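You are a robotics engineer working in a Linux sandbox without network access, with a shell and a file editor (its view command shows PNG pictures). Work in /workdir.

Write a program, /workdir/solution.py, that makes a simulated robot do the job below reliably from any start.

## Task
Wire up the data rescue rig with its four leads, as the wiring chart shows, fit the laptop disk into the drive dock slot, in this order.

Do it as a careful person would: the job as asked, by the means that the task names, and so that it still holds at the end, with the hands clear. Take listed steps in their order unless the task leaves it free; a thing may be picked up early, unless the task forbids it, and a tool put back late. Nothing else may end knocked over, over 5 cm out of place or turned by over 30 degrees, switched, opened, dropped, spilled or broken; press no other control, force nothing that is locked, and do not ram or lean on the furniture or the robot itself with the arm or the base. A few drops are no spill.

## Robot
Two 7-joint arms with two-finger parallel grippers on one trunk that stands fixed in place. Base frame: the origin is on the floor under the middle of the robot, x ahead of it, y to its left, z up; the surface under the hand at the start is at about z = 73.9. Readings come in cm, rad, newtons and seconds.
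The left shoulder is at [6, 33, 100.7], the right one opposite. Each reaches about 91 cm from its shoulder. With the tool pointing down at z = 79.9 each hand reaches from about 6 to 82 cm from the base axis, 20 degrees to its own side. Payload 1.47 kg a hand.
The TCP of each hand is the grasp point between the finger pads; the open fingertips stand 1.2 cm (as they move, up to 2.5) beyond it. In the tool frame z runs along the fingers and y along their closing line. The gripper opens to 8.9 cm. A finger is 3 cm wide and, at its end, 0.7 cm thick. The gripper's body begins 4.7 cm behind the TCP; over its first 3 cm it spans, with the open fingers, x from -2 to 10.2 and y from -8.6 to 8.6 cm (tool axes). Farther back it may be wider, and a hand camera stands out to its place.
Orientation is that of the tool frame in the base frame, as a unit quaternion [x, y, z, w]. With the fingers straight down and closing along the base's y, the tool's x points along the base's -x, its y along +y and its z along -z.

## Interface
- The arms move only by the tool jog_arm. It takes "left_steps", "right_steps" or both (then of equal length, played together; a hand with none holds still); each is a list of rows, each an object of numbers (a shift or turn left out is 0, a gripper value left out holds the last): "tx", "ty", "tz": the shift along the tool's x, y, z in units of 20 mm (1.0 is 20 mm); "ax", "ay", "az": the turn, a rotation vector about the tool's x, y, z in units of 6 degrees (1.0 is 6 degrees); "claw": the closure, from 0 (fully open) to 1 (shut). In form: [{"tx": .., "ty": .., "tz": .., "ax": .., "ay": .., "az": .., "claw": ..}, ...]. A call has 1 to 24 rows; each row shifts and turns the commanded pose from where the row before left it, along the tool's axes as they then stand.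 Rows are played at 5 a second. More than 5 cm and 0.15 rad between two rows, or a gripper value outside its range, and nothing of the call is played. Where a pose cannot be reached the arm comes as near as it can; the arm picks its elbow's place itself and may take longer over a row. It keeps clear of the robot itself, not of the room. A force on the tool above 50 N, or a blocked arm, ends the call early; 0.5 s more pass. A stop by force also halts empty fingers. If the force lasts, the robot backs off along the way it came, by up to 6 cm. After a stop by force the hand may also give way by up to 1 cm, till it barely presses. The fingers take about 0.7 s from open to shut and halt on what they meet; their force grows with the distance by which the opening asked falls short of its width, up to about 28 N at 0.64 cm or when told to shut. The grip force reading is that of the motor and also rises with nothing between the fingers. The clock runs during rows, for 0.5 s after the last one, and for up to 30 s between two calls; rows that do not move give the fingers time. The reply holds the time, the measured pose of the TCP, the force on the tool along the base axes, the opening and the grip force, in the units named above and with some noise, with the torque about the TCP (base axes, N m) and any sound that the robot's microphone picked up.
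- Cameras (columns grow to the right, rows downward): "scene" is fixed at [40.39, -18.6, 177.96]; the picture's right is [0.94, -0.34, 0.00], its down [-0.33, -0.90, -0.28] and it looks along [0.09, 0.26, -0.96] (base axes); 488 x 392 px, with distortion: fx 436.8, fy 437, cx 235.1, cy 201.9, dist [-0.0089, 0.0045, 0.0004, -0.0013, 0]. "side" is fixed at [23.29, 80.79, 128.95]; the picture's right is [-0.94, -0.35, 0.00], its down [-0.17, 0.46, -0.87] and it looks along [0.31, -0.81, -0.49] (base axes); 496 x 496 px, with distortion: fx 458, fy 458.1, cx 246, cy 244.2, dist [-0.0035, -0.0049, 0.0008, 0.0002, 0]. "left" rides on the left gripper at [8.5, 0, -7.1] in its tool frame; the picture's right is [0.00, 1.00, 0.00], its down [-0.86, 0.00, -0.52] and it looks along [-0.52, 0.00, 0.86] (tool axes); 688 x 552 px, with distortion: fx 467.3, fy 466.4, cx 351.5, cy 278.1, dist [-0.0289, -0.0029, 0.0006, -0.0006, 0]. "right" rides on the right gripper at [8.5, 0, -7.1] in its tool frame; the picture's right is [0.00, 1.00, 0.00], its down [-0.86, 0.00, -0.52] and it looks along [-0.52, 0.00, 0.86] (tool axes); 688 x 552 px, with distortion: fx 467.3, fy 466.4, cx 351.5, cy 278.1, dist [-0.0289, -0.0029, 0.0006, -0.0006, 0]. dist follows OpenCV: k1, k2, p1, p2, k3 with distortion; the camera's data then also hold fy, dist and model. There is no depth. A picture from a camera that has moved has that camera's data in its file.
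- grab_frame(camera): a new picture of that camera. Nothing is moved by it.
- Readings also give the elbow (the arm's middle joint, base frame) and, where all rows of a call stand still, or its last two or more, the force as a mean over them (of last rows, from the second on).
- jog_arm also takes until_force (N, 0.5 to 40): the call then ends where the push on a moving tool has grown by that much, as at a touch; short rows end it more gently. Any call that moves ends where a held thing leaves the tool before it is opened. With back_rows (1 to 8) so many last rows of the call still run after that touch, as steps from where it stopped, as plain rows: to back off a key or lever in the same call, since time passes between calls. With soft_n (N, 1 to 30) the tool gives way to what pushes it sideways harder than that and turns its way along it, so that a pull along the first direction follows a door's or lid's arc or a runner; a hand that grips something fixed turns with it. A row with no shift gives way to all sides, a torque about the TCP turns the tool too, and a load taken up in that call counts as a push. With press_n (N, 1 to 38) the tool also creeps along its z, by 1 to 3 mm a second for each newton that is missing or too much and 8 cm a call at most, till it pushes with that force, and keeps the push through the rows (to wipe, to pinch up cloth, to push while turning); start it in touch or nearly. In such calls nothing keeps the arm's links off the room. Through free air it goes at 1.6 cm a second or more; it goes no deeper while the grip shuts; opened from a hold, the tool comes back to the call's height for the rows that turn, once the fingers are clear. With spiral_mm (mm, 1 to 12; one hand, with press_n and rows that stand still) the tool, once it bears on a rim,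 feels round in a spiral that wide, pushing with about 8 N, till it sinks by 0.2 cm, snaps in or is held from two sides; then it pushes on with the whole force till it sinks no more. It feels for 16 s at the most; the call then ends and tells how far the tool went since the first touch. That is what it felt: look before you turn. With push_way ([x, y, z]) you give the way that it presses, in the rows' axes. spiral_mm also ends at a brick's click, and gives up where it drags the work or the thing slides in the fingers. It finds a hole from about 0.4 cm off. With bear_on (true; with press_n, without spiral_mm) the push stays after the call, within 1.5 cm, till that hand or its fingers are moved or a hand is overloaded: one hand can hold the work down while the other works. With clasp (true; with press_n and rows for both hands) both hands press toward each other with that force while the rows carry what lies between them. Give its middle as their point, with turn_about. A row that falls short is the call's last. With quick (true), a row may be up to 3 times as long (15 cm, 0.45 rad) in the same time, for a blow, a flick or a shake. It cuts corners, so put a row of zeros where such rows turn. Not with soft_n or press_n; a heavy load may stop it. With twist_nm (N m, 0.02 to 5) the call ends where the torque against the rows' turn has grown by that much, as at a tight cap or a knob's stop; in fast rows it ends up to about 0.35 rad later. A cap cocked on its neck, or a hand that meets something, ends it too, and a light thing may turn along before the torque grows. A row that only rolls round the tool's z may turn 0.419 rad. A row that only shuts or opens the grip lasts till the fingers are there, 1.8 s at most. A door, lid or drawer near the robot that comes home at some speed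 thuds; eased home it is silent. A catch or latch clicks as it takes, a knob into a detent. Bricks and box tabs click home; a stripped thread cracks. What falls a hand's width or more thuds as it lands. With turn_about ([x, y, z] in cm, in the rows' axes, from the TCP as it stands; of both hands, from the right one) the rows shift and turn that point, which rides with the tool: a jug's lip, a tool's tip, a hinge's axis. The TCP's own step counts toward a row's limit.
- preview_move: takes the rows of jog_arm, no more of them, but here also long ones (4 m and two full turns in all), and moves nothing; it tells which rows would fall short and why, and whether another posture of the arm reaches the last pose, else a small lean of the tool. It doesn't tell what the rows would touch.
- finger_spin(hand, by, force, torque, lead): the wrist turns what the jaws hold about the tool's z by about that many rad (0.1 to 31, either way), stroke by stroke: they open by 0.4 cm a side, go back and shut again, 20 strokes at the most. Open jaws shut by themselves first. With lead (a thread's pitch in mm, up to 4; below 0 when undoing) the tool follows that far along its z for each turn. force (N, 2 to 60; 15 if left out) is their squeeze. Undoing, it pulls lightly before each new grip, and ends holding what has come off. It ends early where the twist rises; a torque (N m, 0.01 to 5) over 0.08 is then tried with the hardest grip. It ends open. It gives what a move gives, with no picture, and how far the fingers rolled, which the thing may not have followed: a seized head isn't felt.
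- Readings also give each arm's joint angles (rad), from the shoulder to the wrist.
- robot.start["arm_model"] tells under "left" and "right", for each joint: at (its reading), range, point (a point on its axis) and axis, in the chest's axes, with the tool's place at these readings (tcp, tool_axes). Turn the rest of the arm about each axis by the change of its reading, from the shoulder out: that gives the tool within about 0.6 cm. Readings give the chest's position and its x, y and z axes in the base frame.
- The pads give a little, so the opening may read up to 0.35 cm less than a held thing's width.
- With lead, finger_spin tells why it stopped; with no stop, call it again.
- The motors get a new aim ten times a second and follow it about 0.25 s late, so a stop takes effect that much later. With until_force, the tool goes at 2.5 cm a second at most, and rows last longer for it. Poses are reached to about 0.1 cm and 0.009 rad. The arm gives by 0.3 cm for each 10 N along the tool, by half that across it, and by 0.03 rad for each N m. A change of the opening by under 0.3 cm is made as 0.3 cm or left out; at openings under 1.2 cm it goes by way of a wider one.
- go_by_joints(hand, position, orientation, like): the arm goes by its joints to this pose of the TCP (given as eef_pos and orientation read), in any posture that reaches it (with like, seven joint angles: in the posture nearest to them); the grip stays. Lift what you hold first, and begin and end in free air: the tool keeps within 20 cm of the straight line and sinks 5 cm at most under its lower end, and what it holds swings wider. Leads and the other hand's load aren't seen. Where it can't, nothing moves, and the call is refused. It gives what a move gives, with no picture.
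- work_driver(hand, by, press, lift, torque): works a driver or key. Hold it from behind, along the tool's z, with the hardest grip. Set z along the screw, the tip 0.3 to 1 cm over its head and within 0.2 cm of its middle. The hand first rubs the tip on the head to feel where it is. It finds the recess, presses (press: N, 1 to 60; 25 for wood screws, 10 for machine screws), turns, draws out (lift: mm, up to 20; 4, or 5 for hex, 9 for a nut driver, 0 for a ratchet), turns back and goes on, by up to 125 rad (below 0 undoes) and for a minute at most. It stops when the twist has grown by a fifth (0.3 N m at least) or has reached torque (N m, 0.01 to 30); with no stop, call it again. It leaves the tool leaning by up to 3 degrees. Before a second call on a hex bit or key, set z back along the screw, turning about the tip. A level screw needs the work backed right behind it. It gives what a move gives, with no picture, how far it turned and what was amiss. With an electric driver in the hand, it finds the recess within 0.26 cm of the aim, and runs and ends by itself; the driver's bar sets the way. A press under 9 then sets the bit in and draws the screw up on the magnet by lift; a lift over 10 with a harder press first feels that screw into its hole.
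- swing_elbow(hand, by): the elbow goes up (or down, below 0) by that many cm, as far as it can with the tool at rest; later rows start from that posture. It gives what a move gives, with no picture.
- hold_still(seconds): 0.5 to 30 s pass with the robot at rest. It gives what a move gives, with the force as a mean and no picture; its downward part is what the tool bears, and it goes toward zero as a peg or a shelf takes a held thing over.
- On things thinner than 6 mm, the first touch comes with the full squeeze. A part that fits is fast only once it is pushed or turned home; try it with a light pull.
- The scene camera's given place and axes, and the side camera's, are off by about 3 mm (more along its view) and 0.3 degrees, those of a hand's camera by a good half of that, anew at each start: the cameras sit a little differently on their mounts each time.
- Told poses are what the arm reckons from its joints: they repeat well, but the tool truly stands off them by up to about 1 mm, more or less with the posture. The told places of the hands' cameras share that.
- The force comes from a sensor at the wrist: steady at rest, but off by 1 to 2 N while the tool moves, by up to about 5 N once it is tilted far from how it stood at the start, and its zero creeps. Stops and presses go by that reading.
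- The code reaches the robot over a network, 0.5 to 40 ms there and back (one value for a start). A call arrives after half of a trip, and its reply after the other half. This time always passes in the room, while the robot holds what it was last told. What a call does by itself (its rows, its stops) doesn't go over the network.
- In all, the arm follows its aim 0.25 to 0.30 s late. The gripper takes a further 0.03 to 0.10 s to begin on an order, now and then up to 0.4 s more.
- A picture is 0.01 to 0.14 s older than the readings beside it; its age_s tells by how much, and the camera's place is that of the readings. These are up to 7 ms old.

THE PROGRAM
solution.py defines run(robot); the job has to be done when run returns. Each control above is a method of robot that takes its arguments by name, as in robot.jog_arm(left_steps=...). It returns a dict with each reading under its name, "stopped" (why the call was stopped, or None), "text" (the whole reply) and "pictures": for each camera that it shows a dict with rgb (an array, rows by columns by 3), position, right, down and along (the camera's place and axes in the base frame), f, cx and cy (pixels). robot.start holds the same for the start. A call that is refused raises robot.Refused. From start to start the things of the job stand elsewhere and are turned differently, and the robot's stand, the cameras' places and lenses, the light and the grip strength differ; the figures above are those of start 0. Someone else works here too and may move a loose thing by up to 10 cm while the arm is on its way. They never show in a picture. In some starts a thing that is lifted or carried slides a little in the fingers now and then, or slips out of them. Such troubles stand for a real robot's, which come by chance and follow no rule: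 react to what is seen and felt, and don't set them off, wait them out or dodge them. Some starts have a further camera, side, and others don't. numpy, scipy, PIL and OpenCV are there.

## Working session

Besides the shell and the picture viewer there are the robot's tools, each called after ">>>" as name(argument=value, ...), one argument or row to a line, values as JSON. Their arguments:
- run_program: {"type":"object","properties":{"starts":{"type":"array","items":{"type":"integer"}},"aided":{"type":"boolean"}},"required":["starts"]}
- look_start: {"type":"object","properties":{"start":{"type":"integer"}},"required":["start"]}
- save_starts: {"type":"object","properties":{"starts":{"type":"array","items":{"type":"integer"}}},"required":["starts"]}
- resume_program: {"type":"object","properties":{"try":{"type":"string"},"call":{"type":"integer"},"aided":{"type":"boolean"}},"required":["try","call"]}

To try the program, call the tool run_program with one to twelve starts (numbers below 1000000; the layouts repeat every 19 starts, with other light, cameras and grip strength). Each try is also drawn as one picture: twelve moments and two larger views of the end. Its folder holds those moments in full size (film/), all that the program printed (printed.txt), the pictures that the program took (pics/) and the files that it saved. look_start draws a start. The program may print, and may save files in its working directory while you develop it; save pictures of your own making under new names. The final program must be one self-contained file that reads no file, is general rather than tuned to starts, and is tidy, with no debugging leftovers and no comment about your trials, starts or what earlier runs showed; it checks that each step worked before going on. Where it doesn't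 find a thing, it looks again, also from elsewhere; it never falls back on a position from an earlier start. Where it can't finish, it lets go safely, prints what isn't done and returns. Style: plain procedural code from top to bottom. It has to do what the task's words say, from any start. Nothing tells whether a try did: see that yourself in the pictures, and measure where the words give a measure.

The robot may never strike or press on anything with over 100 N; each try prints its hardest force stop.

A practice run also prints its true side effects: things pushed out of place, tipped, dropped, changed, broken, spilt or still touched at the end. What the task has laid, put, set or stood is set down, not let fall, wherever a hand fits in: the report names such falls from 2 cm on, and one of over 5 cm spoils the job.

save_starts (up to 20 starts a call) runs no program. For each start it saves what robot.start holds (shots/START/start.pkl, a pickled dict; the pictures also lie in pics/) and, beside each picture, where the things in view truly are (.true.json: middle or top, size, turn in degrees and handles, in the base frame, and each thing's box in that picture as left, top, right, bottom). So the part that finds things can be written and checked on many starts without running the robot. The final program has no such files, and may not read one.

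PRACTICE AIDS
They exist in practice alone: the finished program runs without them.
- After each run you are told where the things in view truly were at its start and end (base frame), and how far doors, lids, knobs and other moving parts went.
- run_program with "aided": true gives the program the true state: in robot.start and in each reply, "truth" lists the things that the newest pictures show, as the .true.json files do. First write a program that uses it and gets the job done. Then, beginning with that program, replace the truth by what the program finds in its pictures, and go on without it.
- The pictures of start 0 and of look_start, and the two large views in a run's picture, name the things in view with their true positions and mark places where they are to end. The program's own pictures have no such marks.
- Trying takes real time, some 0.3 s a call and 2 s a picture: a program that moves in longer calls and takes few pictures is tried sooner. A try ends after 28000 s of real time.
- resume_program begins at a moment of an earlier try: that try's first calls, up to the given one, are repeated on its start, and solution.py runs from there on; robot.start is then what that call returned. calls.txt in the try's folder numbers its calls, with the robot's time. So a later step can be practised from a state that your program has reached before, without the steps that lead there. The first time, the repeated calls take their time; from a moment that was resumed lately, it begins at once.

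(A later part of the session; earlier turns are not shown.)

```bash
cd /workdir && cat src/p2_find.py src/p3_arms.py
```

```text
# ----------------------------------------------------------------------------------------
# Finding things by their colour
# ----------------------------------------------------------------------------------------

MAP_STEP = 0.1


def colour_layer(view, colour):
    """How strongly each pixel has a lead's colour: about 0.6 on the lead and 0 on the table."""
    smooth = blur(view.rgb, 0.9)
    red, green, blue = smooth.transpose(2, 0, 1)

    def lead(one, other):
        return (one - other) / (one + other + 0.04)

    if colour == "red":
        return lead(red, green) - np.abs(lead(green, blue)) / 2
    if colour == "yellow":
        return lead(np.minimum(red, green), blue)
    if colour == "blue":
        return np.minimum(lead(blue, red), 3 * lead(blue, green))
    light = smooth.max(2)
    coarse = cv2.resize(light, None, fx=1 / 8, fy=1 / 8, interpolation=cv2.INTER_AREA)
    plug_wide = 3.4 * view.lens[0, 0] / (view.pose[2, 3] - job.table + 3) / 8
    ground = blur(cv2.morphologyEx(coarse, cv2.MORPH_CLOSE, disc(plug_wide + 2)), 1.5)
    tint = np.maximum(lead(light, smooth.min(2)) - 0.15, 0)
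    return 1 - light / cv2.resize(ground, light.shape[::-1]).clip(0.3) - 2 * tint


def table_map(view, layer, middle, height, half):
    """A layer as it would lie at that height, within half of a place; rows run along y."""
    size = 2 * round(half / MAP_STEP) + 1
    return flatten(view, layer, np.r_[middle[:2] - half, height], (MAP_STEP, 0, 0),
                   (0, MAP_STEP, 0), (size, size))


def view_middle(view, height):
    """Where a view's axis comes down to that height."""
    along = view.pose[:3, 2]
    return place_of(view.pose) + along * (height - view.pose[2, 3]) / min(along[2], -0.3)


def patch_of(view, mask, height, least_width):
    """The middle of the largest patch of a mask that is at least so wide, or None."""
    middle, half = view_middle(view, height), 45
    flat = table_map(view, mask.astype(np.uint8) * view.open, middle, height, half)
    flat = cv2.morphologyEx(flat, cv2.MORPH_OPEN, disc(least_width / MAP_STEP))
    count, _, stats, centres = cv2.connectedComponentsWithStats(flat)
    if count < 2:
        return None
    largest = 1 + stats[1:, cv2.CC_STAT_AREA].argmax()
    return np.r_[middle[:2] - half + centres[largest] * MAP_STEP, height]


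@lru_cache(None)
def plug_shape(colour):
    """A plug's body and strain relief, and apart from them its metal tip and cable."""
    plug, rounding = PLUGS[colour], 0.15
    core = corners((rounding - BODY_LENGTH, -rounding),
                   np.array([-1, 1]) * (plug.width / 2 - rounding),
                   np.array([-1, 1]) * (plug.thick / 2 - rounding))
    ball = np.array([way / np.linalg.norm(way) for way in corners(*[(-1, 0, 1)] * 3) if way.any()])
    body = (core[:, None] + rounding * ball).reshape(-1, 3)

    def rod(*rings):
        return np.array([(x, radius * np.cos(angle), radius * np.sin(angle))
                         for x, radius in rings for angle in np.arange(16) * np.pi / 8])

    wide, high = np.array(plug.rim) / 2 - 0.07
    tip = corners((0, plug.tip), (-wide, wide), (-high, high))
    relief = rod((-BODY_LENGTH, 0.39), (-BODY_LENGTH - RELIEF_LENGTH, 0.28))
    cable = rod((-BODY_LENGTH - RELIEF_LENGTH, 0.25), (-BODY_LENGTH - RELIEF_LENGTH - 1, 0.3))
    return [body, relief], [tip, cable]


@lru_cache(None)
def plug_stencils(colour, yaw):
    """Map weights for where a plug of that yaw shows its colour, and for where it does not."""
    across, along = np.mgrid[-42:43, -42:43] * MAP_STEP
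    cosine, sine = np.cos(np.radians(yaw)), np.sin(np.radians(yaw))
    ahead = along * cosine + across * sine
    aside = np.abs(across * cosine - along * sine)
    end, half = BODY_LENGTH / 2, PLUGS[colour].width / 2
    outside = np.maximum(np.abs(ahead) - end, aside - half)
    body = outside < 0
    tail = (ahead < -end) & (ahead > -end - 2.4) & (aside < 0.22)
    flanks = (outside > 0.3) & (outside < 0.8) & (aside > 0.55) & (ahead < end)
    nose = (ahead > end + 1.2) & (ahead < end + 2.4) & (aside < 0.4)
    return (np.float32(0.7 * body / body.sum() + 0.3 * tail / tail.sum()),
            np.float32(0.85 * flanks / flanks.sum() + 0.15 * nose / nose.sum()))


def plug_guesses(view, colour, layer, mask):
    """The likeliest poses of plugs that lie on the table, with their scores, best first."""
    height = job.table + PLUGS[colour].thick / 2
    middle, half = view_middle(view, height), min(36, view.pose[2, 3] - height)
    coloured, plain = (table_map(view, np.float32(part * mask), middle, height, half)
                       for part in (layer > 0.33, layer <= 0.33))
    yaws = range(-180, 180, 10)
    scores, best_yaw = np.zeros(coloured.shape, np.float32), np.zeros(coloured.shape)
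    for yaw in yaws:
        inside, around = plug_stencils(colour, yaw)
        score = cv2.filter2D(coloured, -1, inside) ** 2 * cv2.filter2D(plain, -1, around)
        best_yaw[score > scores] = yaw
        scores = np.maximum(scores, score)
    guesses = []
    while len(guesses) < 5 and scores.max() > 0.3:
        _, score, _, (column, row) = cv2.minMaxLoc(scores)
        place = np.r_[middle[:2] - half + np.array([column, row]) * MAP_STEP, height]
        yaw = best_yaw[row, column]
        guesses.append((score, frame(place, yaw) @ frame((BODY_LENGTH / 2, 0, 0))))
        cv2.ellipse(scores, (column, row), (28, 11), yaw, 0, 360, 0, -1)
    return guesses


def plug_middle(pose):
    return placed(pose, (-BODY_LENGTH / 2, 0, 0))


def plugs_in(view, colour):
    """The loose plugs of one colour that a view shows, the surest first."""
    sight = view, colour_layer(view, colour), table_mask(view)
    plugs = []
    for score, guess in plug_guesses(view, colour, *sight[1:]):
        pose, share = fit_outline([sight], *plug_shape(colour), guess, [0.5, 0.5, 0, 0, 0, 0.2],
                                  reaches=(9, 6, 4, 3))
        if share > 0.3 and score + share > 0.9:
            plugs.append(SimpleNamespace(colour=colour, pose=pose, sureness=score + share,
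                                         sight=sight))
    return distinct(plugs)


def distinct(plugs):
    """The plugs, surest first, without those that lie on a surer one or on its strain relief."""
    kept = []
    for plug in sorted(plugs, key=lambda plug: -plug.sureness):
        seen_from = [placed(inverse(other.pose), plug_middle(plug.pose)) for other in kept]
        if not any(-6 < x < 1 and abs(y) < 1.05 for x, y, _ in seen_from):
            kept.append(plug)
    return kept


def front_mask(view):
    """Where a view shows the bench in front of the devices or beside their row."""
    mask = np.ones_like(view.open)
    rows, columns = np.ogrid[:mask.shape[0], :mask.shape[1]]
    rays = (inverse(job.rig) @ view.pose)[:3, :3] @ inverse(view.lens)
    ahead, aside, up = (ray[0] * columns + ray[1] * rows + ray[2] for ray in rays)
    x, y, z = on_rig(place_of(view.pose))
    run = z / np.maximum(-up, 0.05)
    mask[x + run * ahead > np.where(y + run * aside > 22, 20, 4)] = 0
    return mask * view.open


def table_mask(view):
    """Where a view can show loose leads: not on the rig, the disk or the fitted plugs."""
    mask = front_mask(view)
    for pose, block in solid_things():
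        blank_out(view, mask, placed(pose, corners(*block)), rim=2)
    return mask


def socket_pose(socket):
    """The pose of a plug that is fully home in a socket (device, label)."""
    name, label = socket
    return job.devices[name] @ frame((0, -DEVICES[name].sockets[label][0], SOCKET_HEIGHT))


def solid_things():
    """Boxes (pose and ranges) round the devices, the fitted plugs and the disk in its stand."""
    boxes = []
    for name, pose in job.devices.items():
        deep, wide, high = DEVICES[name].case
        boxes.append((pose, ((0, deep), (-wide / 2, wide / 2), (0, high))))
        if name == "SMALL MONITOR":
            boxes.append((pose, SCREEN))
    for socket, colour in job.fitted.items():
        wide, high = PLUGS[colour].width / 2, PLUGS[colour].thick / 2
        boxes.append((socket_pose(socket), ((-BODY_LENGTH, 0), (-wide, wide), (-high, high))))
        boxes.append((socket_pose(socket), ((-BODY_LENGTH - RELIEF_LENGTH - 0.5, -BODY_LENGTH),
                                            (-0.35, 0.35), (-0.35, 0.35))))
    if job.stand is not None:
        boxes += [(job.stand, block) for block in STAND]
    if job.disk is not None:
        boxes.append((job.disk, DISK_BOX))
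    return boxes


# ----------------------------------------------------------------------------------------
# The arms' postures
# ----------------------------------------------------------------------------------------

def tool_pose(place, yaw=0.0, tilt=0.0, lean=0.0):
    """Fingers down and the camera looking along the yaw; tilt swings the fingertips forward."""
    return frame(place, yaw, roll=lean) @ frame(pitch=180 - tilt)


def make_hand(name, start):
    """An arm's chain of joints in the base frame, and the told pose of its camera on the tool."""
    model = start["arm_model"][name]
    chest = frame(start["chest position"])
    chest[:3, :3] = Rotation.from_matrix(np.transpose(start["chest axes"])).as_matrix()
    end = frame(model["tcp"])
    end[:3, :3] = Rotation.from_matrix(np.transpose(model["tool_axes"])).as_matrix()
    axes = np.array(model["axis"]) @ chest[:3, :3].T
    hand = SimpleNamespace(
        name=name, side=1 if name == "left" else -1, at=np.array(model["at"]),
        limits=np.transpose(model["range"]), points=placed(chest, model["point"]),
        axes=axes / np.linalg.norm(axes, axis=1, keepdims=True), end=chest @ end,
        mount=np.eye(4), parked=False, load=None)
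    hand.aim = tool_of(hand)
    hand.camera = inverse(hand.aim) @ make_view(start["pictures"][name]).pose
    return hand


def tool_of(hand):
    pose = frame(job.reading[hand.name + "_eef_pos"])
    pose[:3, :3] = Rotation.from_quat(job.reading[hand.name + "_orientation"]).as_matrix()
    return pose


def joints_of(hand):
    return np.array(job.reading[hand.name + "_joint angles"], float)


def force_on(hand):
    return np.array(job.reading[hand.name + "_ft_force"], float)


def opening_of(hand):
    return job.reading[hand.name + "_grip_width"]


def forward(hand, joints):
    """The tool's pose, and a point and the axis of every joint, at these joint angles."""
    moved, points, axes = np.eye(4), [], []
    for point, axis, angle in zip(hand.points, hand.axes, joints - hand.at):
        points.append(placed(moved, point))
        axes.append(moved[:3, :3] @ axis)
        hinge = np.eye(4)
        hinge[:3, :3] = turn_matrix(axis * angle)
        hinge[:3, 3] = point - hinge[:3, :3] @ point
        moved = moved @ hinge
    return moved @ hand.end, np.array(points), np.array(axes)


def swivel_of(points):
    """How far the elbow is swung to the left about the line from shoulder to wrist."""
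    (x, y, z), elbow = points[4] - points[0], points[3] - points[0]
    left = np.array([-y, x, 0]) * np.sqrt(x * x + y * y + z * z)
    return np.arctan2(elbow @ left, elbow @ [-x * z, -y * z, x * x + y * y])


def solve_joints(hand, pose, joints, swivel=None):
    """Joint angles near the given ones that reach a pose, with that swivel if given, or None."""
    for _ in range(30):
        now, points, axes = forward(hand, joints)
        error = np.r_[(pose[:3, 3] - now[:3, 3]) / 30, turn_vector(pose[:3, :3] @ now[:3, :3].T)]
        slopes = np.vstack([np.cross(axes, now[:3, 3] - points).T / 30, axes.T])
        if swivel is not None:
            row, swung = np.zeros(7), swivel_of(points)
            for joint in range(4):
                trial = points.copy()
                trial[joint:] += 1e-4 * np.cross(axes[joint], points[joint:] - points[joint])
                row[joint] = (swivel_of(trial) - swung) / 1e-4
            error, slopes = np.r_[error, swivel - swung], np.vstack([slopes, row])
        if np.abs(error).max() < 5e-4:
            return joints
        step = slopes.T @ np.linalg.solve(slopes @ slopes.T + 1e-5 * np.eye(len(error)), error)
        joints = joints + step * min(1, 0.5 / np.abs(step).max())
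    return None


def postures(hand, pose):
    """The best (cost, joints) that reach a pose, for either sign of the wrist's roll.

    The roll's stop lies where the camera faces the shoulder, so what is held cannot be
    taken from one sign to the other. Swinging the elbow moves the stop out of the way.
    """
    best = {}
    x, y, _ = place_of(pose) - hand.points[0]
    upright = solve_joints(hand, pose, np.array(
        [-hand.side * np.arctan2(y, x), 0.4, 0, 2.1, 0, 0.7,
         hand.side * (np.radians(yaw_of(pose)) - np.arctan2(y, x))]), 0.0)
    for way in (-1, 1):
        joints = upright
        for swivel in range(0, 49, 12):
            if joints is not None:
                joints = solve_joints(hand, pose, joints, np.radians(way * swivel))
            if joints is None:
                break
            if np.cos(joints[2]) < 0:
                joints = joints * [1, -1, 1, 1, 1, 1, 1] + [np.pi, 0, np.pi, 0, 0, 0, 0]
            joints = np.radians(wrapped(np.degrees(joints)))
            margin = np.minimum(joints - hand.limits[0], hand.limits[1] - joints)
            cost = (swivel / 40) ** 2 + 8 * max(0.35 - margin.min(), 0) + 2 * max(1 - joints[3], 0)
            sign = np.sign(joints[6])
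            if (margin.min() > 0.15 and joints[3] > 0.35 and elbow_is_free(hand, joints)
                    and cost < best.get(sign, (np.inf,))[0]):
                best[sign] = cost, joints
    return best


def elbow_is_free(hand, joints):
    """Whether the elbow keeps away from the wall at the monitor's end of the bench."""
    elbow = forward(hand, joints)[1][3]
    if elbow[1] > job.hands["right"].points[0, 1] - 5:
        return True
    monitor = job.devices.get("SMALL MONITOR")
    return monitor is not None and placed(inverse(monitor), elbow)[1] > -11


# ----------------------------------------------------------------------------------------
# Moving
# ----------------------------------------------------------------------------------------

CRUISE_HEIGHT = 16.0


def jog(hand, goal, step=2.0, **options):
    """Move the tool straight to a near pose in steps of that length; tell if it was stopped."""
    start, change = hand.aim, difference(hand.aim, goal)
    count = int(max(np.linalg.norm(change[:3]) / step, np.linalg.norm(change[3:]) / 0.12)) + 1
    count = min(count, 24)
    rows = []
    for index in range(count):
        shift = turn_matrix(change[3:] * index / count).T @ change[:3] / count / 2
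        turn = np.degrees(change[3:]) / count / 6
        rows.append(dict(zip(("tx", "ty", "tz", "ax", "ay", "az"), map(float, (*shift, *turn)))))
    job.reading = job.robot.jog_arm(**{hand.name + "_steps": rows}, **options)
    now, stopped = tool_of(hand), bool(job.reading["stopped"])
    hand.aim = goal
    if stopped and "until_force" in options:
        way = place_of(goal) - place_of(start)
        short = (place_of(goal) - place_of(now)) @ way / (way @ way + 1e-9)
        hand.aim = shifted(goal, -short * way)
    elif stopped or distance(now, goal) > 0.5 + 0.1 * np.linalg.norm(force_on(hand)):
        print("  jog short", job.reading["stopped"], place_of(now) - place_of(goal))  #D
        hand.aim = now
    return stopped


def settle(hand, goal):
    """Bring the tool to a near pose as exactly as the arm allows."""
    jog(hand, goal, step=0.8)
    for _ in range(2):
        error = place_of(goal) - place_of(tool_of(hand))
        if not 0.04 < np.abs(error[1:]).max() < 0.4:
            break
        jog(hand, shifted(hand.aim, 0.8 * error))


def set_opening(hand, opening):
    claw = float(np.clip(1 - opening / FULL_OPENING, 0, 1))
    if opening == 0 or abs(opening - opening_of(hand)) > 0.15:
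        job.reading = job.robot.jog_arm(**{hand.name + "_steps": [{"claw": claw}]})


def waypoints(hand, start, end, stray, depth=3):
    """Stops (pose, joints) up to the end, between which moves by joints stay nearly straight."""
    joints = (start[1] + end[1]) / 2
    halfway = forward(hand, joints)[0]
    wanted = shifted(halfway, (place_of(start[0]) + place_of(end[0])) / 2 - place_of(halfway))
    if abs(start[1][6] - end[1][6]) < 2:
        wanted[:3, :3] = nudged(start[0], difference(start[0], end[0]) / 2)[:3, :3]
    off = distance(halfway, wanted) + 4 * np.linalg.norm(difference(halfway, wanted)[3:])
    joints = solve_joints(hand, wanted, joints) if depth and off > stray else None
    if joints is None or (joints < hand.limits[0]).any() or (joints > hand.limits[1]).any():
        return [end]
    return (waypoints(hand, start, (wanted, joints), stray, depth - 1)
            + waypoints(hand, (wanted, joints), end, stray, depth - 1))


def travel(hand, goal, sign=None, stray=0.8):
    """Move the tool nearly straight to a pose, in the best posture with that sign of roll."""
    options = postures(hand, goal)
    sign = sign or np.sign(joints_of(hand)[6])
    if sign not in options:
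        raise Trouble("a pose is out of the %s arm's reach" % hand.name)
    start, end = (tool_of(hand), joints_of(hand)), (goal, options[sign][1])
    for pose, joints in waypoints(hand, start, end, stray):
        try:
            job.reading = job.robot.go_by_joints(
                hand=hand.name, position=place_of(pose).tolist(), like=joints.tolist(),
                orientation=Rotation.from_matrix(pose[:3, :3]).as_quat().tolist())
        except job.robot.Refused as refusal:
            raise Trouble("the %s arm refused a move: %s" % (hand.name, refusal)) from None
        hand.aim = pose
        if np.abs(joints_of(hand) - joints).max() > 0.5: print("  posture", joints, joints_of(hand))  #D
        if job.reading["stopped"] or distance(tool_of(hand), pose) > 1.0:
            hand.aim = tool_of(hand)
            print("  stop", job.reading["stopped"], place_of(pose), place_of(hand.aim), force_on(hand))  #D
            raise Trouble("the %s arm was held up on its way" % hand.name)


def rise(hand):
    """Take an empty hand straight up until it is above everything on the table."""
    lack = job.table + CRUISE_HEIGHT - hand.aim[2, 3]
    if lack > 1:
        goal = shifted(hand.aim, UP * lack)
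        if np.sign(joints_of(hand)[6]) in postures(hand, goal):
            travel(hand, goal)
        else:
            jog(hand, goal, step=3.0)


def rest_pose(hand, sign):
    """A pose in free air in front of the hand's own shoulder, clear of the other arm's work."""
    place = np.r_[hand.points[0, :2] + (28, 5), job.table + 27]
    return tool_pose(place, 10 - 35 * sign * hand.side)


def park(hand):
    if not hand.parked:
        rise(hand)
        travel(hand, rest_pose(hand, np.sign(joints_of(hand)[6])), stray=3.0)
        hand.parked = True


def fly(hand, goal, sign=None):
    """Take an empty hand over everything to a pose, with the other hand out of the way."""
    options, now = postures(hand, goal), np.sign(joints_of(hand)[6])
    if not options:
        raise Trouble("a pose is out of the %s arm's reach" % hand.name)
    sign = sign or min(options, key=lambda one: options[one][0] + 2 * (one != now))
    for other in job.hands.values():
        if other is not hand:
            park(other)
    hand.parked = False
    rise(hand)
    if sign != now:
        travel(hand, rest_pose(hand, now), stray=3.0)
        travel(hand, rest_pose(hand, sign), sign, stray=3.0)
    lack = job.table + CRUISE_HEIGHT - goal[2, 3]
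    if lack > 1:
        travel(hand, goal @ frame((0, 0, lack / goal[2, 2])), stray=2.0)
    travel(hand, goal, stray=0.8 if lack > 1 else 2.0)


def hand_view(hand, picture):
    """A view of a hand's camera, with the hand's own fingers masked."""
    view = make_view(picture, hand.mount)
    view.tool = view.pose @ inverse(hand.camera @ hand.mount)
    for block in finger_blocks(opening_of(hand)):
        blank_out(view, view.open, placed(view.tool, corners(*block)))
    return view


def look(hand):
    return hand_view(hand, job.robot.grab_frame(camera=hand.name)["pictures"][hand.name])


def look_at(target, yaw, tilt, span, hands=None):
    """A view of a place from that far, by the hand that gets there most easily, or None."""
    def effort(hand):
        return np.linalg.norm(target - hand.points[0]) + 12 * hand.parked

    for hand in sorted(hands or job.hands.values(), key=effort):
        tool = tool_pose((0, 0, 0), yaw, tilt)
        tool = shifted(tool, target - placed(tool @ hand.camera, (0, 0, span)))
        if postures(hand, tool):
            fly(hand, tool)
            set_opening(hand, FULL_OPENING)
            return look(hand)
    return None
```

```bash
cd /workdir && cat src/p4_survey.py src/p5_plan.py
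```

```text
# ----------------------------------------------------------------------------------------
# Surveying the bench
# ----------------------------------------------------------------------------------------

def calibrate_camera(hand):
    """Find how a hand's camera sits on its mount, from the fingers against the bare table."""
    best = 0.4
    for aside in (5, -hand.side * 15, -hand.side * 28):
        target = np.r_[hand.points[0, :2] + (26, aside), job.table]
        yaw = np.degrees(np.arctan2(aside, 30)) - 25 * hand.side * np.sign(joints_of(hand)[6])
        view = look_at(target, yaw, -25, 33, [hand])
        if view:
            mount, share = camera_mount(view, view.tool, opening_of(hand))
            print("mount", hand.name, place_of(hand.mount @ mount), round(share, 2))  #D
            if share > best:
                hand.mount, best = hand.mount @ mount, share
        if best > 0.7:
            return


def wide_views(first):
    """The given views, then new ones from above all along the bench."""
    yield from first
    for ahead, aside in ((55, 30), (55, 0), (42, 45), (42, 15), (68, 15), (55, -25)):
        view = look_at(np.array([ahead, aside, job.table]), 0, -5, 40)
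        if view:
            yield view


def locate_device(name, guess):
    """Look at a device's front near a guessed pose and note where it is; tell if it was there."""
    view = look_at(placed(guess, (0, 0, 4)), yaw_of(guess), 20, 29)
    if not view:
        return False
    guesses = [guess @ frame((depth, 0, 0), yaw) for depth in np.arange(-4.5, 5, 1.5)
               for yaw in (-12, -6, 0, 6, 12)]
    pose = search_print(view, device_print(name), guesses, 6.0)[1]
    pose, score = fit_print([view], device_print(name), pose, [2, 2, 2, 0, 0, 0.2])
    print(name, place_of(pose), round(yaw_of(pose), 1), round(score, 2))  #D
    if score > 0.55:
        job.devices[name] = pose
    return score > 0.55


def find_rig(start_views):
    """Find the blue dock, then the other devices along its row, and the table's height."""
    for view in wide_views(start_views):
        top = patch_of(view, colour_layer(view, "blue") > 0.22, job.table + 6, 3.2)
        if top is not None and locate_device("DRIVE DOCK", frame(top - (1, 0, 6))):
            break
    else:
        raise Trouble("the drive dock was not found")
    job.rig = job.devices["DRIVE DOCK"]
    job.table = job.rig[2, 3]
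    for name, device in DEVICES.items():
        guesses = (job.rig @ frame((0, aside - device.right, 0)) for aside in (0, 10, -10, 20, -20))
        if name not in job.devices and not any(locate_device(name, guess) for guess in guesses):
            raise Trouble("the %s was not found" % name.lower())
    job.table = np.median([pose[2, 3] for pose in job.devices.values()])
    for pose in job.devices.values():
        pose[:3, 3] += (job.table - pose[2, 3]) * (UP - pose[:3, 0])
    places = np.array([place_of(pose) for pose in job.devices.values()])
    slope = np.polyfit(places[:, 1], places[:, 0], 1)[0]
    job.rig = frame(place_of(job.rig), -np.degrees(np.arctan(slope)))


def stand_in(view):
    """Where a view shows the dull red drive stand, or None."""
    layer = colour_layer(view, "red")
    near_lead = cv2.dilate(np.uint8(layer > 0.4), disc(9)) > 0
    return patch_of(view, (layer > 0.1) & ~near_lead & (front_mask(view) > 0), job.table + 2.4, 1.3)


def find_disk(first_views):
    """Find the disk in its stand by its label."""
    for view in wide_views(first_views):
        stand = stand_in(view)
        for yaw in () if stand is None else (90, 30, 140, -40):
            close = look_at(stand + 4 * UP, yaw, 15, 27)
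            if not close:
                continue
            guesses = [frame(stand - 1.7 * UP, yaw + turn) @ frame((depth, 0, 0))
                       for turn in range(-56, 57, 8) for depth in np.arange(-3, 4.6, 1.5)]
            pose = search_print(close, disk_print(), guesses, 4.0)[1]
            pose, score = fit_print([close], disk_print(), pose, [2, 2, 2, 0, 0, 0.3])
            print("disk", stand, place_of(pose), round(yaw_of(pose), 1), round(score, 2))  #D
            if score > 0.55:
                job.stand = job.disk = pose
                return
    raise Trouble("the disk was not found")


def on_rig(place):
    """A place in the rig's frame: x is 0 at the devices' fronts, y runs to the left."""
    return placed(inverse(job.rig), place)


def lane_of(socket):
    return on_rig(place_of(socket_pose(socket)))[1]


def open_sockets(colour):
    return [socket for socket in CHART[colour] if socket not in job.fitted]


def lead_views(colour):
    """The views taken since anything was last touched, then new ones round a lead's sockets."""
    yield from list(job.views)
    middle = np.mean([lane_of(socket) for socket in CHART[colour]])
    for ahead, aside, yaw in ((-15, 0, 0), (-10, -9, 30), (-10, 9, -30), (-18, -22, 0),
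                              (-18, 22, 0), (-26, 0, 60), (-26, 0, -60)):
        view = look_at(placed(job.rig, (ahead, middle + aside, 0)), yaw_of(job.rig) + yaw, -10, 34)
        if view:
            job.views.append(view)
            yield view


def find_plugs(colour):
    """A lead's loose plugs, as many as it has open sockets if they can be seen."""
    wanted, found = len(open_sockets(colour)), []
    for view in lead_views(colour):
        found = distinct(found + plugs_in(view, colour))[:wanted]
        if len(found) == wanted and found[-1].sureness > 1.3:
            break
    print(" found", colour, [(on_rig(place_of(p.pose))[:2], round(yaw_of(p.pose)), round(float(p.sureness), 2)) for p in found])  #D
    return sorted(found, key=lambda plug: -on_rig(placed(plug.pose, (-5, 0, 0)))[1])


# ----------------------------------------------------------------------------------------
# Planning
# ----------------------------------------------------------------------------------------

HOVER = 6.0
LANE_WIDTH = 3.3


def solid_points():
    """Points over the tops of the things that a hand must not touch."""
    points = []
    for pose, (xs, ys, zs) in solid_things():
        grid = [np.linspace(*ends, int((ends[1] - ends[0]) / 0.6) + 2) for ends in (xs, ys)]
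        points.append(placed(pose, corners(*grid, zs[1:])))
    return np.vstack(points)


def lead_points(view, plug, colours=CHART):
    """Points of the leads that a view shows, other than one plug; fitted cables hang in the air."""
    mask = table_mask(view)
    for solid in sum(plug_shape(plug.colour), []):
        blank_out(view, mask, placed(plug.pose, solid), rim=6)
    eye, points = place_of(view.pose), []
    for colour in colours:
        rows, columns = np.nonzero((colour_layer(view, colour) * mask)[::3, ::3] > 0.4)
        rays = np.c_[3 * columns, 3 * rows, np.ones(len(rows))] @ inverse(view.lens).T
        rays = rays @ view.pose[:3, :3].T
        rays /= rays[:, 2:]
        spots = eye + rays * (job.table + 0.4 - eye[2])
        if open_sockets(colour):
            points.append(spots)
        if len(open_sockets(colour)) < 2:
            for _ in range(4):
                height = np.interp(on_rig(spots)[:, 0], (-17, -6), (0.4, SOCKET_HEIGHT))
                spots = eye + rays * (job.table + height - eye[2])[:, None]
            points.append(spots)
    return np.vstack(points)


def hand_blocks(opening):
    """Boxes round the fingers, the gripper's body and its camera, and what the fingers hold."""
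    return finger_blocks(opening) + [
        ((-1.6, 1.6), (-opening / 2, opening / 2), (0, finger_reach(opening))),
        ((-3.7, 3.7), (-4.5, 4.5), (-12, -4.3)), ((0, 10.4), (-2.8, 2.8), (-12, -4.6)),
        ((-5.8, 11.5), (-4.5, 4.5), (-12, -8.0))]


def gaps(tool, blocks, points):
    """How far each near point stays from a hand that comes in along its fingers."""
    near = points[np.linalg.norm(points - place_of(tool), axis=1) < 20]
    local, gap = placed(inverse(tool), near), np.full(len(near) + 1, 9.0)
    for block in blocks:
        low, high = np.sort(block, axis=1).T
        low[2] = -np.inf
        outside = np.maximum(np.maximum(low - local, local - high), 0)
        gap[1:] = np.minimum(gap[1:], np.linalg.norm(outside, axis=1))
    return gap


def grasp_pose(pose, opening, back, tilt, turn=0, lean=0):
    """The tool's pose with the fingertips just off the table, so far behind a plug's shoulder."""
    tool = tool_pose((0, 0, 0), yaw_of(pose) + turn, tilt, lean)
    lowest = min(placed(tool, plate)[:, 2].min() for plate in finger_plates(opening))
    grip = placed(tool, (0, 0, finger_reach(opening) - 0.4))
    return shifted(tool, np.r_[(placed(pose, (-back, 0, 0)) - grip)[:2], job.table + 0.15 - lowest])


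def grasps(plug, clutter, home):
    """Ways to take hold of a plug, the best first. Only a square one will do for plugging in."""
    solids, width, found = solid_points(), PLUGS[plug.colour].width, []
    near = solids[np.linalg.norm(solids - place_of(plug.pose), axis=1) < 22]
    for back, tilt, turn, lean, spare in product((2.0, 2.5, 1.2, 3.2, 0.2, 4.9, 6.2),
                                                 (0, 10, 22, 35, -10, -22), (0, 180),
                                                 (0, 18, -18), (1.5, 0.7)):
        tool = grasp_pose(plug.pose, width + spare, back, tilt, turn, lean)
        blocks = hand_blocks(width + spare)
        square = back in (2.0, 2.5) and abs(tilt) <= 10 and not turn and not lean
        if square and home is not None:
            square = gaps(home @ inverse(plug.pose) @ tool, hand_blocks(width), solids).min() > 0.1
        cost = (abs(back - 2) * 0.5 + abs(tilt) / 12 + turn / 90 + abs(lean) / 10
                + 0.3 * (spare < 1) + 4 * (not square))
        room = gaps(tool, blocks, near).min()
        if room > 0.15:
            caught = np.count_nonzero(gaps(tool, blocks, clutter) < 0.1)
            found.append(SimpleNamespace(
                tool=tool, opening=width + spare, square=square and caught < 6,
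                style=(back, tilt, turn, lean, spare, caught, round(room, 1)),  #D
                cost=cost + 2 * max(0.8 - room, 0) + min(caught, 6) * 1.2 + caught / 50))
    return sorted(found, key=lambda grasp: grasp.cost)


def arm_for(poses, hands=None):
    """The (cost, hand, sign of roll) that reaches all these tool poses best, or None."""
    choices = []
    for hand in hands or job.hands.values():
        costs = {sign: 0.7 * hand.parked + 0.5 * (sign != np.sign(joints_of(hand)[6]))
                 for sign in (-1, 1)}
        for pose in poses:
            options = postures(hand, pose) if costs else {}
            costs = {sign: costs[sign] + options[sign][0] for sign in costs if sign in options}
        choices += [(cost, hand, sign) for sign, cost in costs.items()]
    return min(choices, key=lambda choice: choice[0], default=None)


def plan_grasp(plug, clutter, home, spot):
    """The best grasp and arm that take a plug home or, failing that, to a free spot."""
    best = None
    for grasp in grasps(plug, clutter, home)[:120]:
        if best and grasp.cost > best.cost:
            break
        for goal, detour in ((home if grasp.square else None, 0), (spot, 6 * grasp.square)):
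            arm = goal is not None and arm_for([grasp.tool, grasp.tool @ frame((0, 0, -HOVER)),
                                                goal @ inverse(plug.pose) @ grasp.tool])
            if arm:
                grasp.cost += arm[0] + detour * (home is not None)
                grasp.hand, grasp.sign, grasp.square = arm[1], arm[2], goal is home
                best = grasp if not best or grasp.cost < best.cost else best
                break
    if not best:
        raise Trouble("no hand can get at a %s plug" % plug.colour)
    return best


def free_spot(plug, view, banned):
    """A pose near a plug's own where it would lie clear of everything, and out of a banned band."""
    others = [colour for colour in CHART if colour != plug.colour]
    things = np.vstack([solid_points(), lead_points(view, plug, others)])
    now, best = on_rig(place_of(plug.pose)), None
    mates = [on_rig(place_of(mate.pose)) for mate in plug.mates]
    for ahead, aside in product((-6, -8, -10, -13, -16), now[1] + np.arange(-18, 19)):
        spot = job.rig @ frame((ahead, aside, PLUGS[plug.colour].thick / 2))
        room = gaps(grasp_pose(spot, 3.4, 2.0, 0), hand_blocks(3.4), things).min()
        lane = min([abs(lane_of(socket) - aside) for socket in job.fitted] + [9])
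        cost = (np.hypot(ahead - now[0], aside - now[1]) / 3 + abs(ahead + 8) / 4
                + 8 * max(1.3 - room, 0) + 3 * max(5 - lane, 0)
                + 30 * (banned[0] - 1 < aside < banned[1] + 1)
                + sum(3 * max(4.5 - (aside - y) * np.sign(now[1] - y), 0) for _, y, _ in mates))
        if not best or cost < best[0]:
            best = cost, spot
    return best[1]


def next_move(loose, failures):
    """The next plug to move, its socket (None to clear it away), and the band it has to leave.

    A fitted cable hangs over the table in front of its sockets, so what lies there goes first.
    """
    moves = []
    for colour, plugs in loose.items():
        sockets = sorted(open_sockets(colour), key=lambda socket: -lane_of(socket))
        low, high = sorted(lane_of(socket) for socket in CHART[colour])
        inner = [socket for pair in CHART.values() for socket in pair if low < lane_of(socket) < high]
        for plug, socket in zip(plugs, sockets):
            lane, now = lane_of(socket), on_rig(place_of(plug.pose))[1]
            band = (lane, lane) if len(sockets) == 2 else (low, high)
            band = band[0] - LANE_WIDTH, band[1] + LANE_WIDTH
            in_the_way = [other for others in loose.values() for other in others
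                          if other is not plug and on_rig(plug_middle(other.pose))[0] > -24
                          and band[0] < on_rig(plug_middle(other.pose))[1] < band[1]]
            passed = [one for one in inner
                      if len(sockets) == 1 or (lane_of(one) - lane) * (lane_of(one) - now) < 0]
            outward = (lane - now) * (1 if lane == high else -1)
            cost = (sum(0.5 if other.colour == colour else 2 for other in in_the_way)
                    + sum(0.3 if one in job.fitted else 5 for one in passed)
                    + 0.1 * list(CHART).index(colour) - 0.002 * outward + failures[colour] // 2)
            moves.append((cost, plug, socket, band,
                          [other for other in in_the_way if other.colour != colour]))
    if not moves:
        raise Trouble("no loose plug was found")
    _, plug, socket, band, in_the_way = min(moves, key=lambda move: move[0])
    for other in in_the_way:
        if job.shifts[other.colour] < 3:
            return other, None, band
    return plug, socket, (np.inf, np.inf)
```

```bash
cd /workdir && cat src/p6_leads.py src/p7_disk.py; cat build.py rp.py t1.py
```

```text
# ----------------------------------------------------------------------------------------
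# Wiring
# ----------------------------------------------------------------------------------------

def look_again(hand, plug):
    """The plug as the hand's camera now shows it, and whether it lies flat on the table."""
    view = look(hand)
    near = [one for one in plugs_in(view, plug.colour) if distance(one.pose, plug.pose) < 2.5]
    if not near:
        raise Trouble("a %s plug is no longer where it was" % plug.colour)
    again = min(near, key=lambda one: distance(one.pose, plug.pose))
    again.mates = plug.mates
    free = fit_outline([again.sight], *plug_shape(plug.colour), again.pose,
                       [0.5, 0.5, 0.5, 0.3, 0.2, 0.2], reaches=(9, 6, 4, 3))
    print("  again", difference(plug.pose, again.pose)[[0, 1, 5]] * [1, 1, 57], round(float(again.sureness), 2), "free", difference(again.pose, free[0]) * [1, 1, 1, 57, 57, 57], round(free[1], 2))  #D
    return again


def pick_plug(plug, socket, banned):
    """Take hold of a plug. Gives the grasp, with a free spot to put the plug down on."""
    home = socket_pose(socket) if socket else None
    spot = free_spot(plug, plug.sight[0], banned)
    grasp = plan_grasp(plug, lead_points(plug.sight[0], plug), home, spot)
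    for _ in range(2):
        hand, hover = grasp.hand, grasp.tool @ frame((0, 0, -HOVER))
        rise(hand)
        set_opening(hand, grasp.opening)
        fly(hand, hover, grasp.sign)
        plug = look_again(hand, plug)
        grasp = plan_grasp(plug, lead_points(plug.sight[0], plug), home, spot)
        change = difference(hover, grasp.tool @ frame((0, 0, -HOVER)))
        if (grasp.hand is hand and grasp.sign == np.sign(joints_of(hand)[6])
                and np.abs(change * [1, 1, 1, 8, 8, 8]).max() < 1):
            break
    else:
        hand = grasp.hand
        fly(hand, grasp.tool @ frame((0, 0, -HOVER)), grasp.sign)
    print("  grasp", hand.name, grasp.sign, grasp.style, grasp.square, round(grasp.cost, 1))  #D
    job.views = []
    set_opening(hand, grasp.opening)
    if jog(hand, grasp.tool @ frame((0, 0, -1.7)), step=0.5, until_force=5):
        raise Trouble("the hand met something above a %s plug" % plug.colour)
    if distance(look_again(hand, plug).pose, plug.pose) > 0.5:
        raise Trouble("a %s plug moved under the hand" % plug.colour)
    if not jog(hand, grasp.tool @ frame((0, 0, -0.3)), step=0.2, until_force=4):
        jog(hand, grasp.tool @ frame((0, 0, 0.6)), step=0.1, until_force=3)
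    above = tool_of(hand)[2, 3] + 0.15 - grasp.tool[2, 3]
    if above > 0.7:
        raise Trouble("the fingers came down on something at a %s plug" % plug.colour)
    jog(hand, shifted(grasp.tool, UP * above))
    set_opening(hand, 0)
    excess = opening_of(hand) - PLUGS[plug.colour].width
    print("  gripped above %.2f excess %.2f" % (above, excess), job.reading[hand.name + "_grasp_force"])  #D
    if opening_of(hand) < 0.2:
        raise Trouble("the fingers missed a %s plug" % plug.colour)
    hold = inverse(shifted(grasp.tool, place_of(tool_of(hand)) - place_of(grasp.tool))) @ plug.pose
    hold[1, 3] = (inverse(grasp.tool) @ plug.pose)[1, 3]
    hand.load = SimpleNamespace(colour=plug.colour, hold=hold, width=opening_of(hand), spot=spot)
    hand.load.seen = held_plug(hand, look(hand))
    return hand, grasp.square and abs(excess) < 0.13


def held_plug(hand, view):
    """The pose in the tool frame at which a view shows the held plug."""
    load = hand.load
    parts, covers = plug_shape(load.colour)
    sight = view, colour_layer(view, load.colour), np.ones_like(view.open)
    pose, share = fit_outline([sight], parts, covers, view.tool @ load.hold,
                              [0.5, 0.05, 0.5, 0, 0.2, 0.02], reaches=(16, 10, 6, 4, 3))
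    seen = inverse(view.tool) @ pose
    print("  held", difference(load.hold, seen) * [1, 1, 1, 57, 57, 57], round(share, 2), opening_of(hand))  #D
    return seen


def check_grip(hand):
    if opening_of(hand) < hand.load.width - 0.3:
        print("  lost", opening_of(hand), job.reading["text"][-200:])  #D
        raise Trouble("something slipped in the %s hand" % hand.name)


def carry(hand, goal, lift):
    """Carry the held plug to a pose, at least so high above the table and clear of everything."""
    start, end, solids = hand.aim, goal @ inverse(hand.load.hold), solid_points()
    body = placed(hand.load.hold, np.vstack(sum(plug_shape(hand.load.colour), [])))
    blocks = hand_blocks(opening_of(hand)) + [np.transpose([body.min(0), body.max(0)])]
    for height in np.arange(lift, 14, 1.0):
        up, over = (shifted(pose, UP * (job.table + height - (pose @ hand.load.hold)[2, 3]))
                    for pose in (start, end))
        rooms = [gaps(nudged(up, difference(up, over) * part), blocks, solids).min()
                 for part in np.linspace(0, 1, int(distance(up, over)) + 5)]
        if min(rooms) > min(0.8, 0.9 * rooms[0], 0.9 * rooms[-1]):
            break
    if height > lift: print("  carry at", height)  #D
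    jog(hand, up, step=1.5)
    check_grip(hand)
    travel(hand, over, stray=0.5)
    check_grip(hand)


def put_down(hand):
    """Lower what the hand holds until it rests on something, and let go of it."""
    lowest = min(placed(hand.aim, plate)[:, 2].min() for plate in finger_plates(opening_of(hand)))
    drop = lowest - job.table
    if drop < 0.8 or not jog(hand, shifted(hand.aim, UP * (0.7 - drop)), step=0.4, until_force=4):
        jog(hand, shifted(hand.aim, -UP * (min(drop, 0.7) - 0.15)), step=0.15, until_force=3)
    let_go(hand)


def let_go(hand):
    """Open the fingers a little and draw the hand back along them."""
    set_opening(hand, min(max(opening_of(hand), 1.2) + 0.9, FULL_OPENING))
    hand.load = None
    jog(hand, hand.aim @ frame((0, 0, -4)), step=1.5)


def push_plug(hand, home, way):
    """Push the held plug from just outside its socket; tell how it ended."""
    tip = PLUGS[hand.load.colour].tip
    settle(hand, shifted(home, -way * (tip + 0.4)))
    at_rest, step, first_touch = force_on(hand), 0.6 * way, None
    for _ in range(16):
        stopped = jog(hand, shifted(hand.aim, step), step=0.2)
        load = force_on(hand) - at_rest
        push, lack = -load @ way, (place_of(home) - place_of(tool_of(hand))) @ way
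        print("%.2f:%.0f" % (lack, push), end=" ")  #D
        if "snap" in job.reading["text"]:
            jog(hand, shifted(hand.aim, 0.15 * way))
            print("snap", load)  #D
            return "home"
        if push > 2 and first_touch is None:
            first_touch = lack, push
        if first_touch and push > first_touch[1] + 9 and lack > first_touch[0] - 0.08:
            print("blocked", load)  #D
            return "blocked"
        if stopped or push > 39 or lack < -0.3:
            break
        step = (0.3 if push < 28 else 0.15) * way + 0.04 * (load + push * way)
    print("unsure", load)  #D
    return "unsure"


def plug_in(hand, socket):
    """Carry the held plug to its socket and push it home."""
    load, name = hand.load, socket[0]
    tip = PLUGS[load.colour].tip
    carry(hand, socket_pose(socket) @ frame((-tip - 5, 0, 0)), 5.4)
    held_plug(hand, look(hand))
    travel(hand, socket_pose(socket) @ frame((-tip - 1.3, 0, 0)) @ inverse(load.hold))
    check_grip(hand)
    view = look(hand)
    held_plug(hand, view)
    device, score = fit_print([view], socket_print(socket), job.devices[name],
                              [0.3, 0.3, 0, 0, 0, 0], widths=(2.0, 1.0))
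    print("  socket", difference(job.devices[name], device)[:2], round(score, 2))  #D
    goal = device @ inverse(job.devices[name]) @ socket_pose(socket)
    way = goal[:3, 0]
    for aside, up in ((0, 0), (0, 0.16), (0, -0.16), (0.14, 0), (-0.14, 0), (0, 0.33), (0, -0.33)):
        home = goal @ frame((0, aside, up)) @ inverse(load.hold)
        outcome = push_plug(hand, home, way)
        if outcome != "blocked":
            break
        jog(hand, shifted(home, -way * (tip + 0.4)), step=0.5)
    else:
        raise Trouble("the %s plug did not go into %s" % (load.colour, " ".join(socket)))
    jog(hand, shifted(hand.aim, place_of(tool_of(hand)) - place_of(hand.aim)), step=0.5)
    let_go(hand)
    job.fitted[socket] = load.colour


def lay_aside(hand):
    """Put the held plug down on its free spot, or else right where the hand is."""
    job.shifts[hand.load.colour] += 1
    try:
        hand.load.width = opening_of(hand)
        carry(hand, hand.load.spot, max(2.2, (hand.aim @ hand.load.hold)[2, 3] - job.table))
    except Trouble as trouble:
        print("Note:", trouble)
    put_down(hand)


def wire_up():
    """Fit all the leads as the chart shows."""
    loose, failures = {}, Counter()
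    for _ in range(40):
        for colour in CHART:
            if open_sockets(colour) and not loose.get(colour):
                loose[colour] = find_plugs(colour)
        if not loose or sum(failures.values()) > 6:
            return
        plug, socket, banned = next_move(loose, failures)
        plug.mates = [other for other in loose.pop(plug.colour) if other is not plug]
        print(round(job.reading["clock"]), "MOVE", plug.colour, socket)  #D
        try:
            hand, square = pick_plug(plug, socket, banned)
            if square:
                plug_in(hand, socket)
        except Trouble as trouble:
            print("Note:", trouble)
            failures[plug.colour] += 1
            job.views = []
        for hand in job.hands.values():
            if hand.load:
                lay_aside(hand)


# ----------------------------------------------------------------------------------------
# The disk
# ----------------------------------------------------------------------------------------

def held_disk(hand, hold):
    """The disk's pose in the tool frame, from its label; the pads keep it square and central."""
    view = look(hand)
    pose, score = fit_print([view], disk_print(), view.tool @ hold, [1, 0.3, 1, 0.05, 0.3, 0.05])
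    change = difference(view.tool @ hold, pose)
    print("  held disk", change * [1, 1, 1, 57, 57, 57], round(score, 2))  #D
    return nudged(hold, change * [1, 0, 1, 0, 1, 0])


def dock_disk():
    slot = job.devices["DRIVE DOCK"] @ frame(SLOT_FLOOR)
    grip = tool_pose((0, 0, DISK[2] - 1.3), 0, 20)
    _, hand, sign = arm_for([job.disk @ grip, slot @ grip])
    rise(hand)
    set_opening(hand, FULL_OPENING)
    fly(hand, job.disk @ grip @ frame((0, 0, -7)), sign)
    view = look(hand)
    pose = search_print(view, disk_print(), [job.disk], 2.0)[1]
    pose, score = fit_print([view], disk_print(), pose, [1, 1, 1, 0, 0, 0.2])
    print("  disk again", difference(job.disk, pose) * [1, 1, 1, 57, 57, 57], round(score, 2))  #D
    if score < 0.55:
        raise Trouble("the disk is no longer where it was")
    jog(hand, pose @ grip, step=0.5, until_force=4)
    set_opening(hand, 0)
    hold = held_disk(hand, inverse(grip))
    over = shifted(slot @ inverse(hold), 4.3 * UP)
    jog(hand, shifted(hand.aim, UP * (over[2, 3] - hand.aim[2, 3])), step=1.5)
    held_disk(hand, hold)
    travel(hand, over, stray=0.5)
    hold = held_disk(hand, hold)
    home = slot @ inverse(hold)
    settle(hand, shifted(home, 4.0 * UP))
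    jog(hand, shifted(home, -0.6 * UP), step=0.25, until_force=5)
    print("  disk down", place_of(tool_of(hand)) - place_of(home), force_on(hand))  #D
    jog(hand, shifted(hand.aim, -0.6 * UP), step=0.25)
    print("  disk down", place_of(tool_of(hand)) - place_of(home), force_on(hand), job.reading["text"][-30:])  #D
    jog(hand, shifted(hand.aim, place_of(tool_of(hand)) - place_of(hand.aim)), step=0.5)
    set_opening(hand, FULL_OPENING)
    let_go(hand)


def run(robot):
    np.set_printoptions(precision=2, suppress=True, linewidth=200)  #D
    vars(job).update(robot=robot, reading=robot.start, table=74.0, devices={}, fitted={},
                     stand=None, disk=None, views=[], shifts=Counter())
    job.hands = {name: make_hand(name, robot.start) for name in ("right", "left")}
    try:
        for hand in job.hands.values():
            calibrate_camera(hand)
        start_views = [hand_view(job.hands[name], robot.start["pictures"][name])
                       for name in ("left", "right")]
        find_rig(start_views)
        find_disk(start_views[:1])
        wire_up()
        dock_disk()
    except Trouble as trouble:
        print("Not done:", trouble)
    for hand in job.hands.values():
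        park(hand)
import glob,sys,re
s=''.join(open(f).read() for f in sorted(glob.glob('/workdir/src/p*.py')))
open('/workdir/sol.py','w').write(s)
if 'final' in sys.argv: s=''.join(l for l in s.splitlines(True) if not l.rstrip().endswith('#D'))
for a in sys.argv[1:]:
    if a.endswith('.py'): s+=open(a).read()
if 'lib' not in sys.argv: open('/workdir/solution.py','w').write(s.rstrip()+'\n')
import sol,pickle,glob,re,dev,os; from sol import *; from mont import mont
np.set_printoptions(precision=2,suppress=True,linewidth=170)
def setup(run):
    D=glob.glob(f'runs/{run}*')[0]; d=pickle.load(open('shots/0/start.pkl','rb'))
    vars(job).update(reading=d,fitted={},views=[],shifts=Counter(),devices={},stand=None,disk=None,table=74)
    job.hands={n:make_hand(n,d) for n in ('right','left')}
    v=lambda s:np.array(s.split(),float)
    for l in open(D+'/printed.txt'):
        if m:=re.match(r'mount (\w+) \[(.*?)\]',l): job.hands[m[1]].mount=frame(v(m[2]))
        if m:=re.match(r'([A-Z ]+) \[(.*?)\] (\S+)',l): job.devices[m[1]]=frame(v(m[2]),float(m[3]))
        if m:=re.match(r'disk \[.*?\] \[(.*?)\] (\S+)',l): job.disk=job.stand=frame(v(m[1]),float(m[2]))
    job.rig=job.devices['DRIVE DOCK']; job.table=job.rig[2,3]
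    if os.path.exists(D+'/state.pkl'): vars(job).update(pickle.load(open(D+'/state.pkl','rb')))
    global F; F=[f for f in sorted(glob.glob(D+'/pics/*.png'),key=lambda f:int(f.split('/')[-1].split('_')[0])) if '/000_' not in f]
    return F
def view(i,opening=8.88):
    c=dev.load(F[i]); h=job.hands['left' if 'left' in F[i] else 'right']; job.reading[h.name+'_grip_width']=opening
    return hand_view(h,c)
def pic(v,layer=None,pose=None,colour=None,z=3,half=110,pts=None):
    a=(v.rgb.clip(0,1.2)/1.2)**.6 if layer is None else np.dstack([layer.clip(0,1)]*3)
    im=cv2.resize((a[:,:,::-1]*255).astype(np.uint8),None,fx=z,fy=z,interpolation=cv2.INTER_CUBIC)
    if colour:
        for p in project(v,placed(pose,outline(v,pose,*plug_shape(colour))[0])): cv2.circle(im,(int((p[0]+.5)*z),int((p[1]+.5)*z)),1,(0,255,0),-1)
    if pts is not None:
        for p in project(v,pts): cv2.circle(im,(int((p[0]+.5)*z),int((p[1]+.5)*z)),1,(255,0,255),-1)
    if pose is not None:
        c=project(v,placed(pose,(-1.8,0,0)))*z; im=cv2.getRectSubPix(im,(int(1.3*half*z),2*half*z),tuple(map(float,c)))
    return im[::-1,::-1].copy()
from rp import *
F=setup('008'); job.table=73.8
T={'red':((46.6,11.6),-14),'blue':((49.2,-5.6),-38),'yellow':((43.4,-24.2),-2),'black':((43.0,-44.1),24)}
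ims=[]
for c,(p,y) in T.items():
    P=frame((*p,73.8+PLUGS[c].thick/2),y)@frame(((3-PLUGS[c].tip)/2,0,0))
    k=[i for i in range(len(F)) if np.linalg.norm(placed(inverse(P),dev.load(F[i])['position'])-[-11,0,10])<3.5][0]
    v=view(k,PLUGS[c].width+1.5); L=colour_layer(v,c)
    Q,s=fit_outline([(v,L,v.open)],*plug_shape(c),P,[.5,.5,0,0,0,.2]); print(c,k,difference(P,Q),s)
    ims+=[pic(v,None,Q,c,pts=lead_points(v,SimpleNamespace(colour=c,pose=Q))),pic(v,L,Q,c)]
mont(ims,'v/a.png',4)
```

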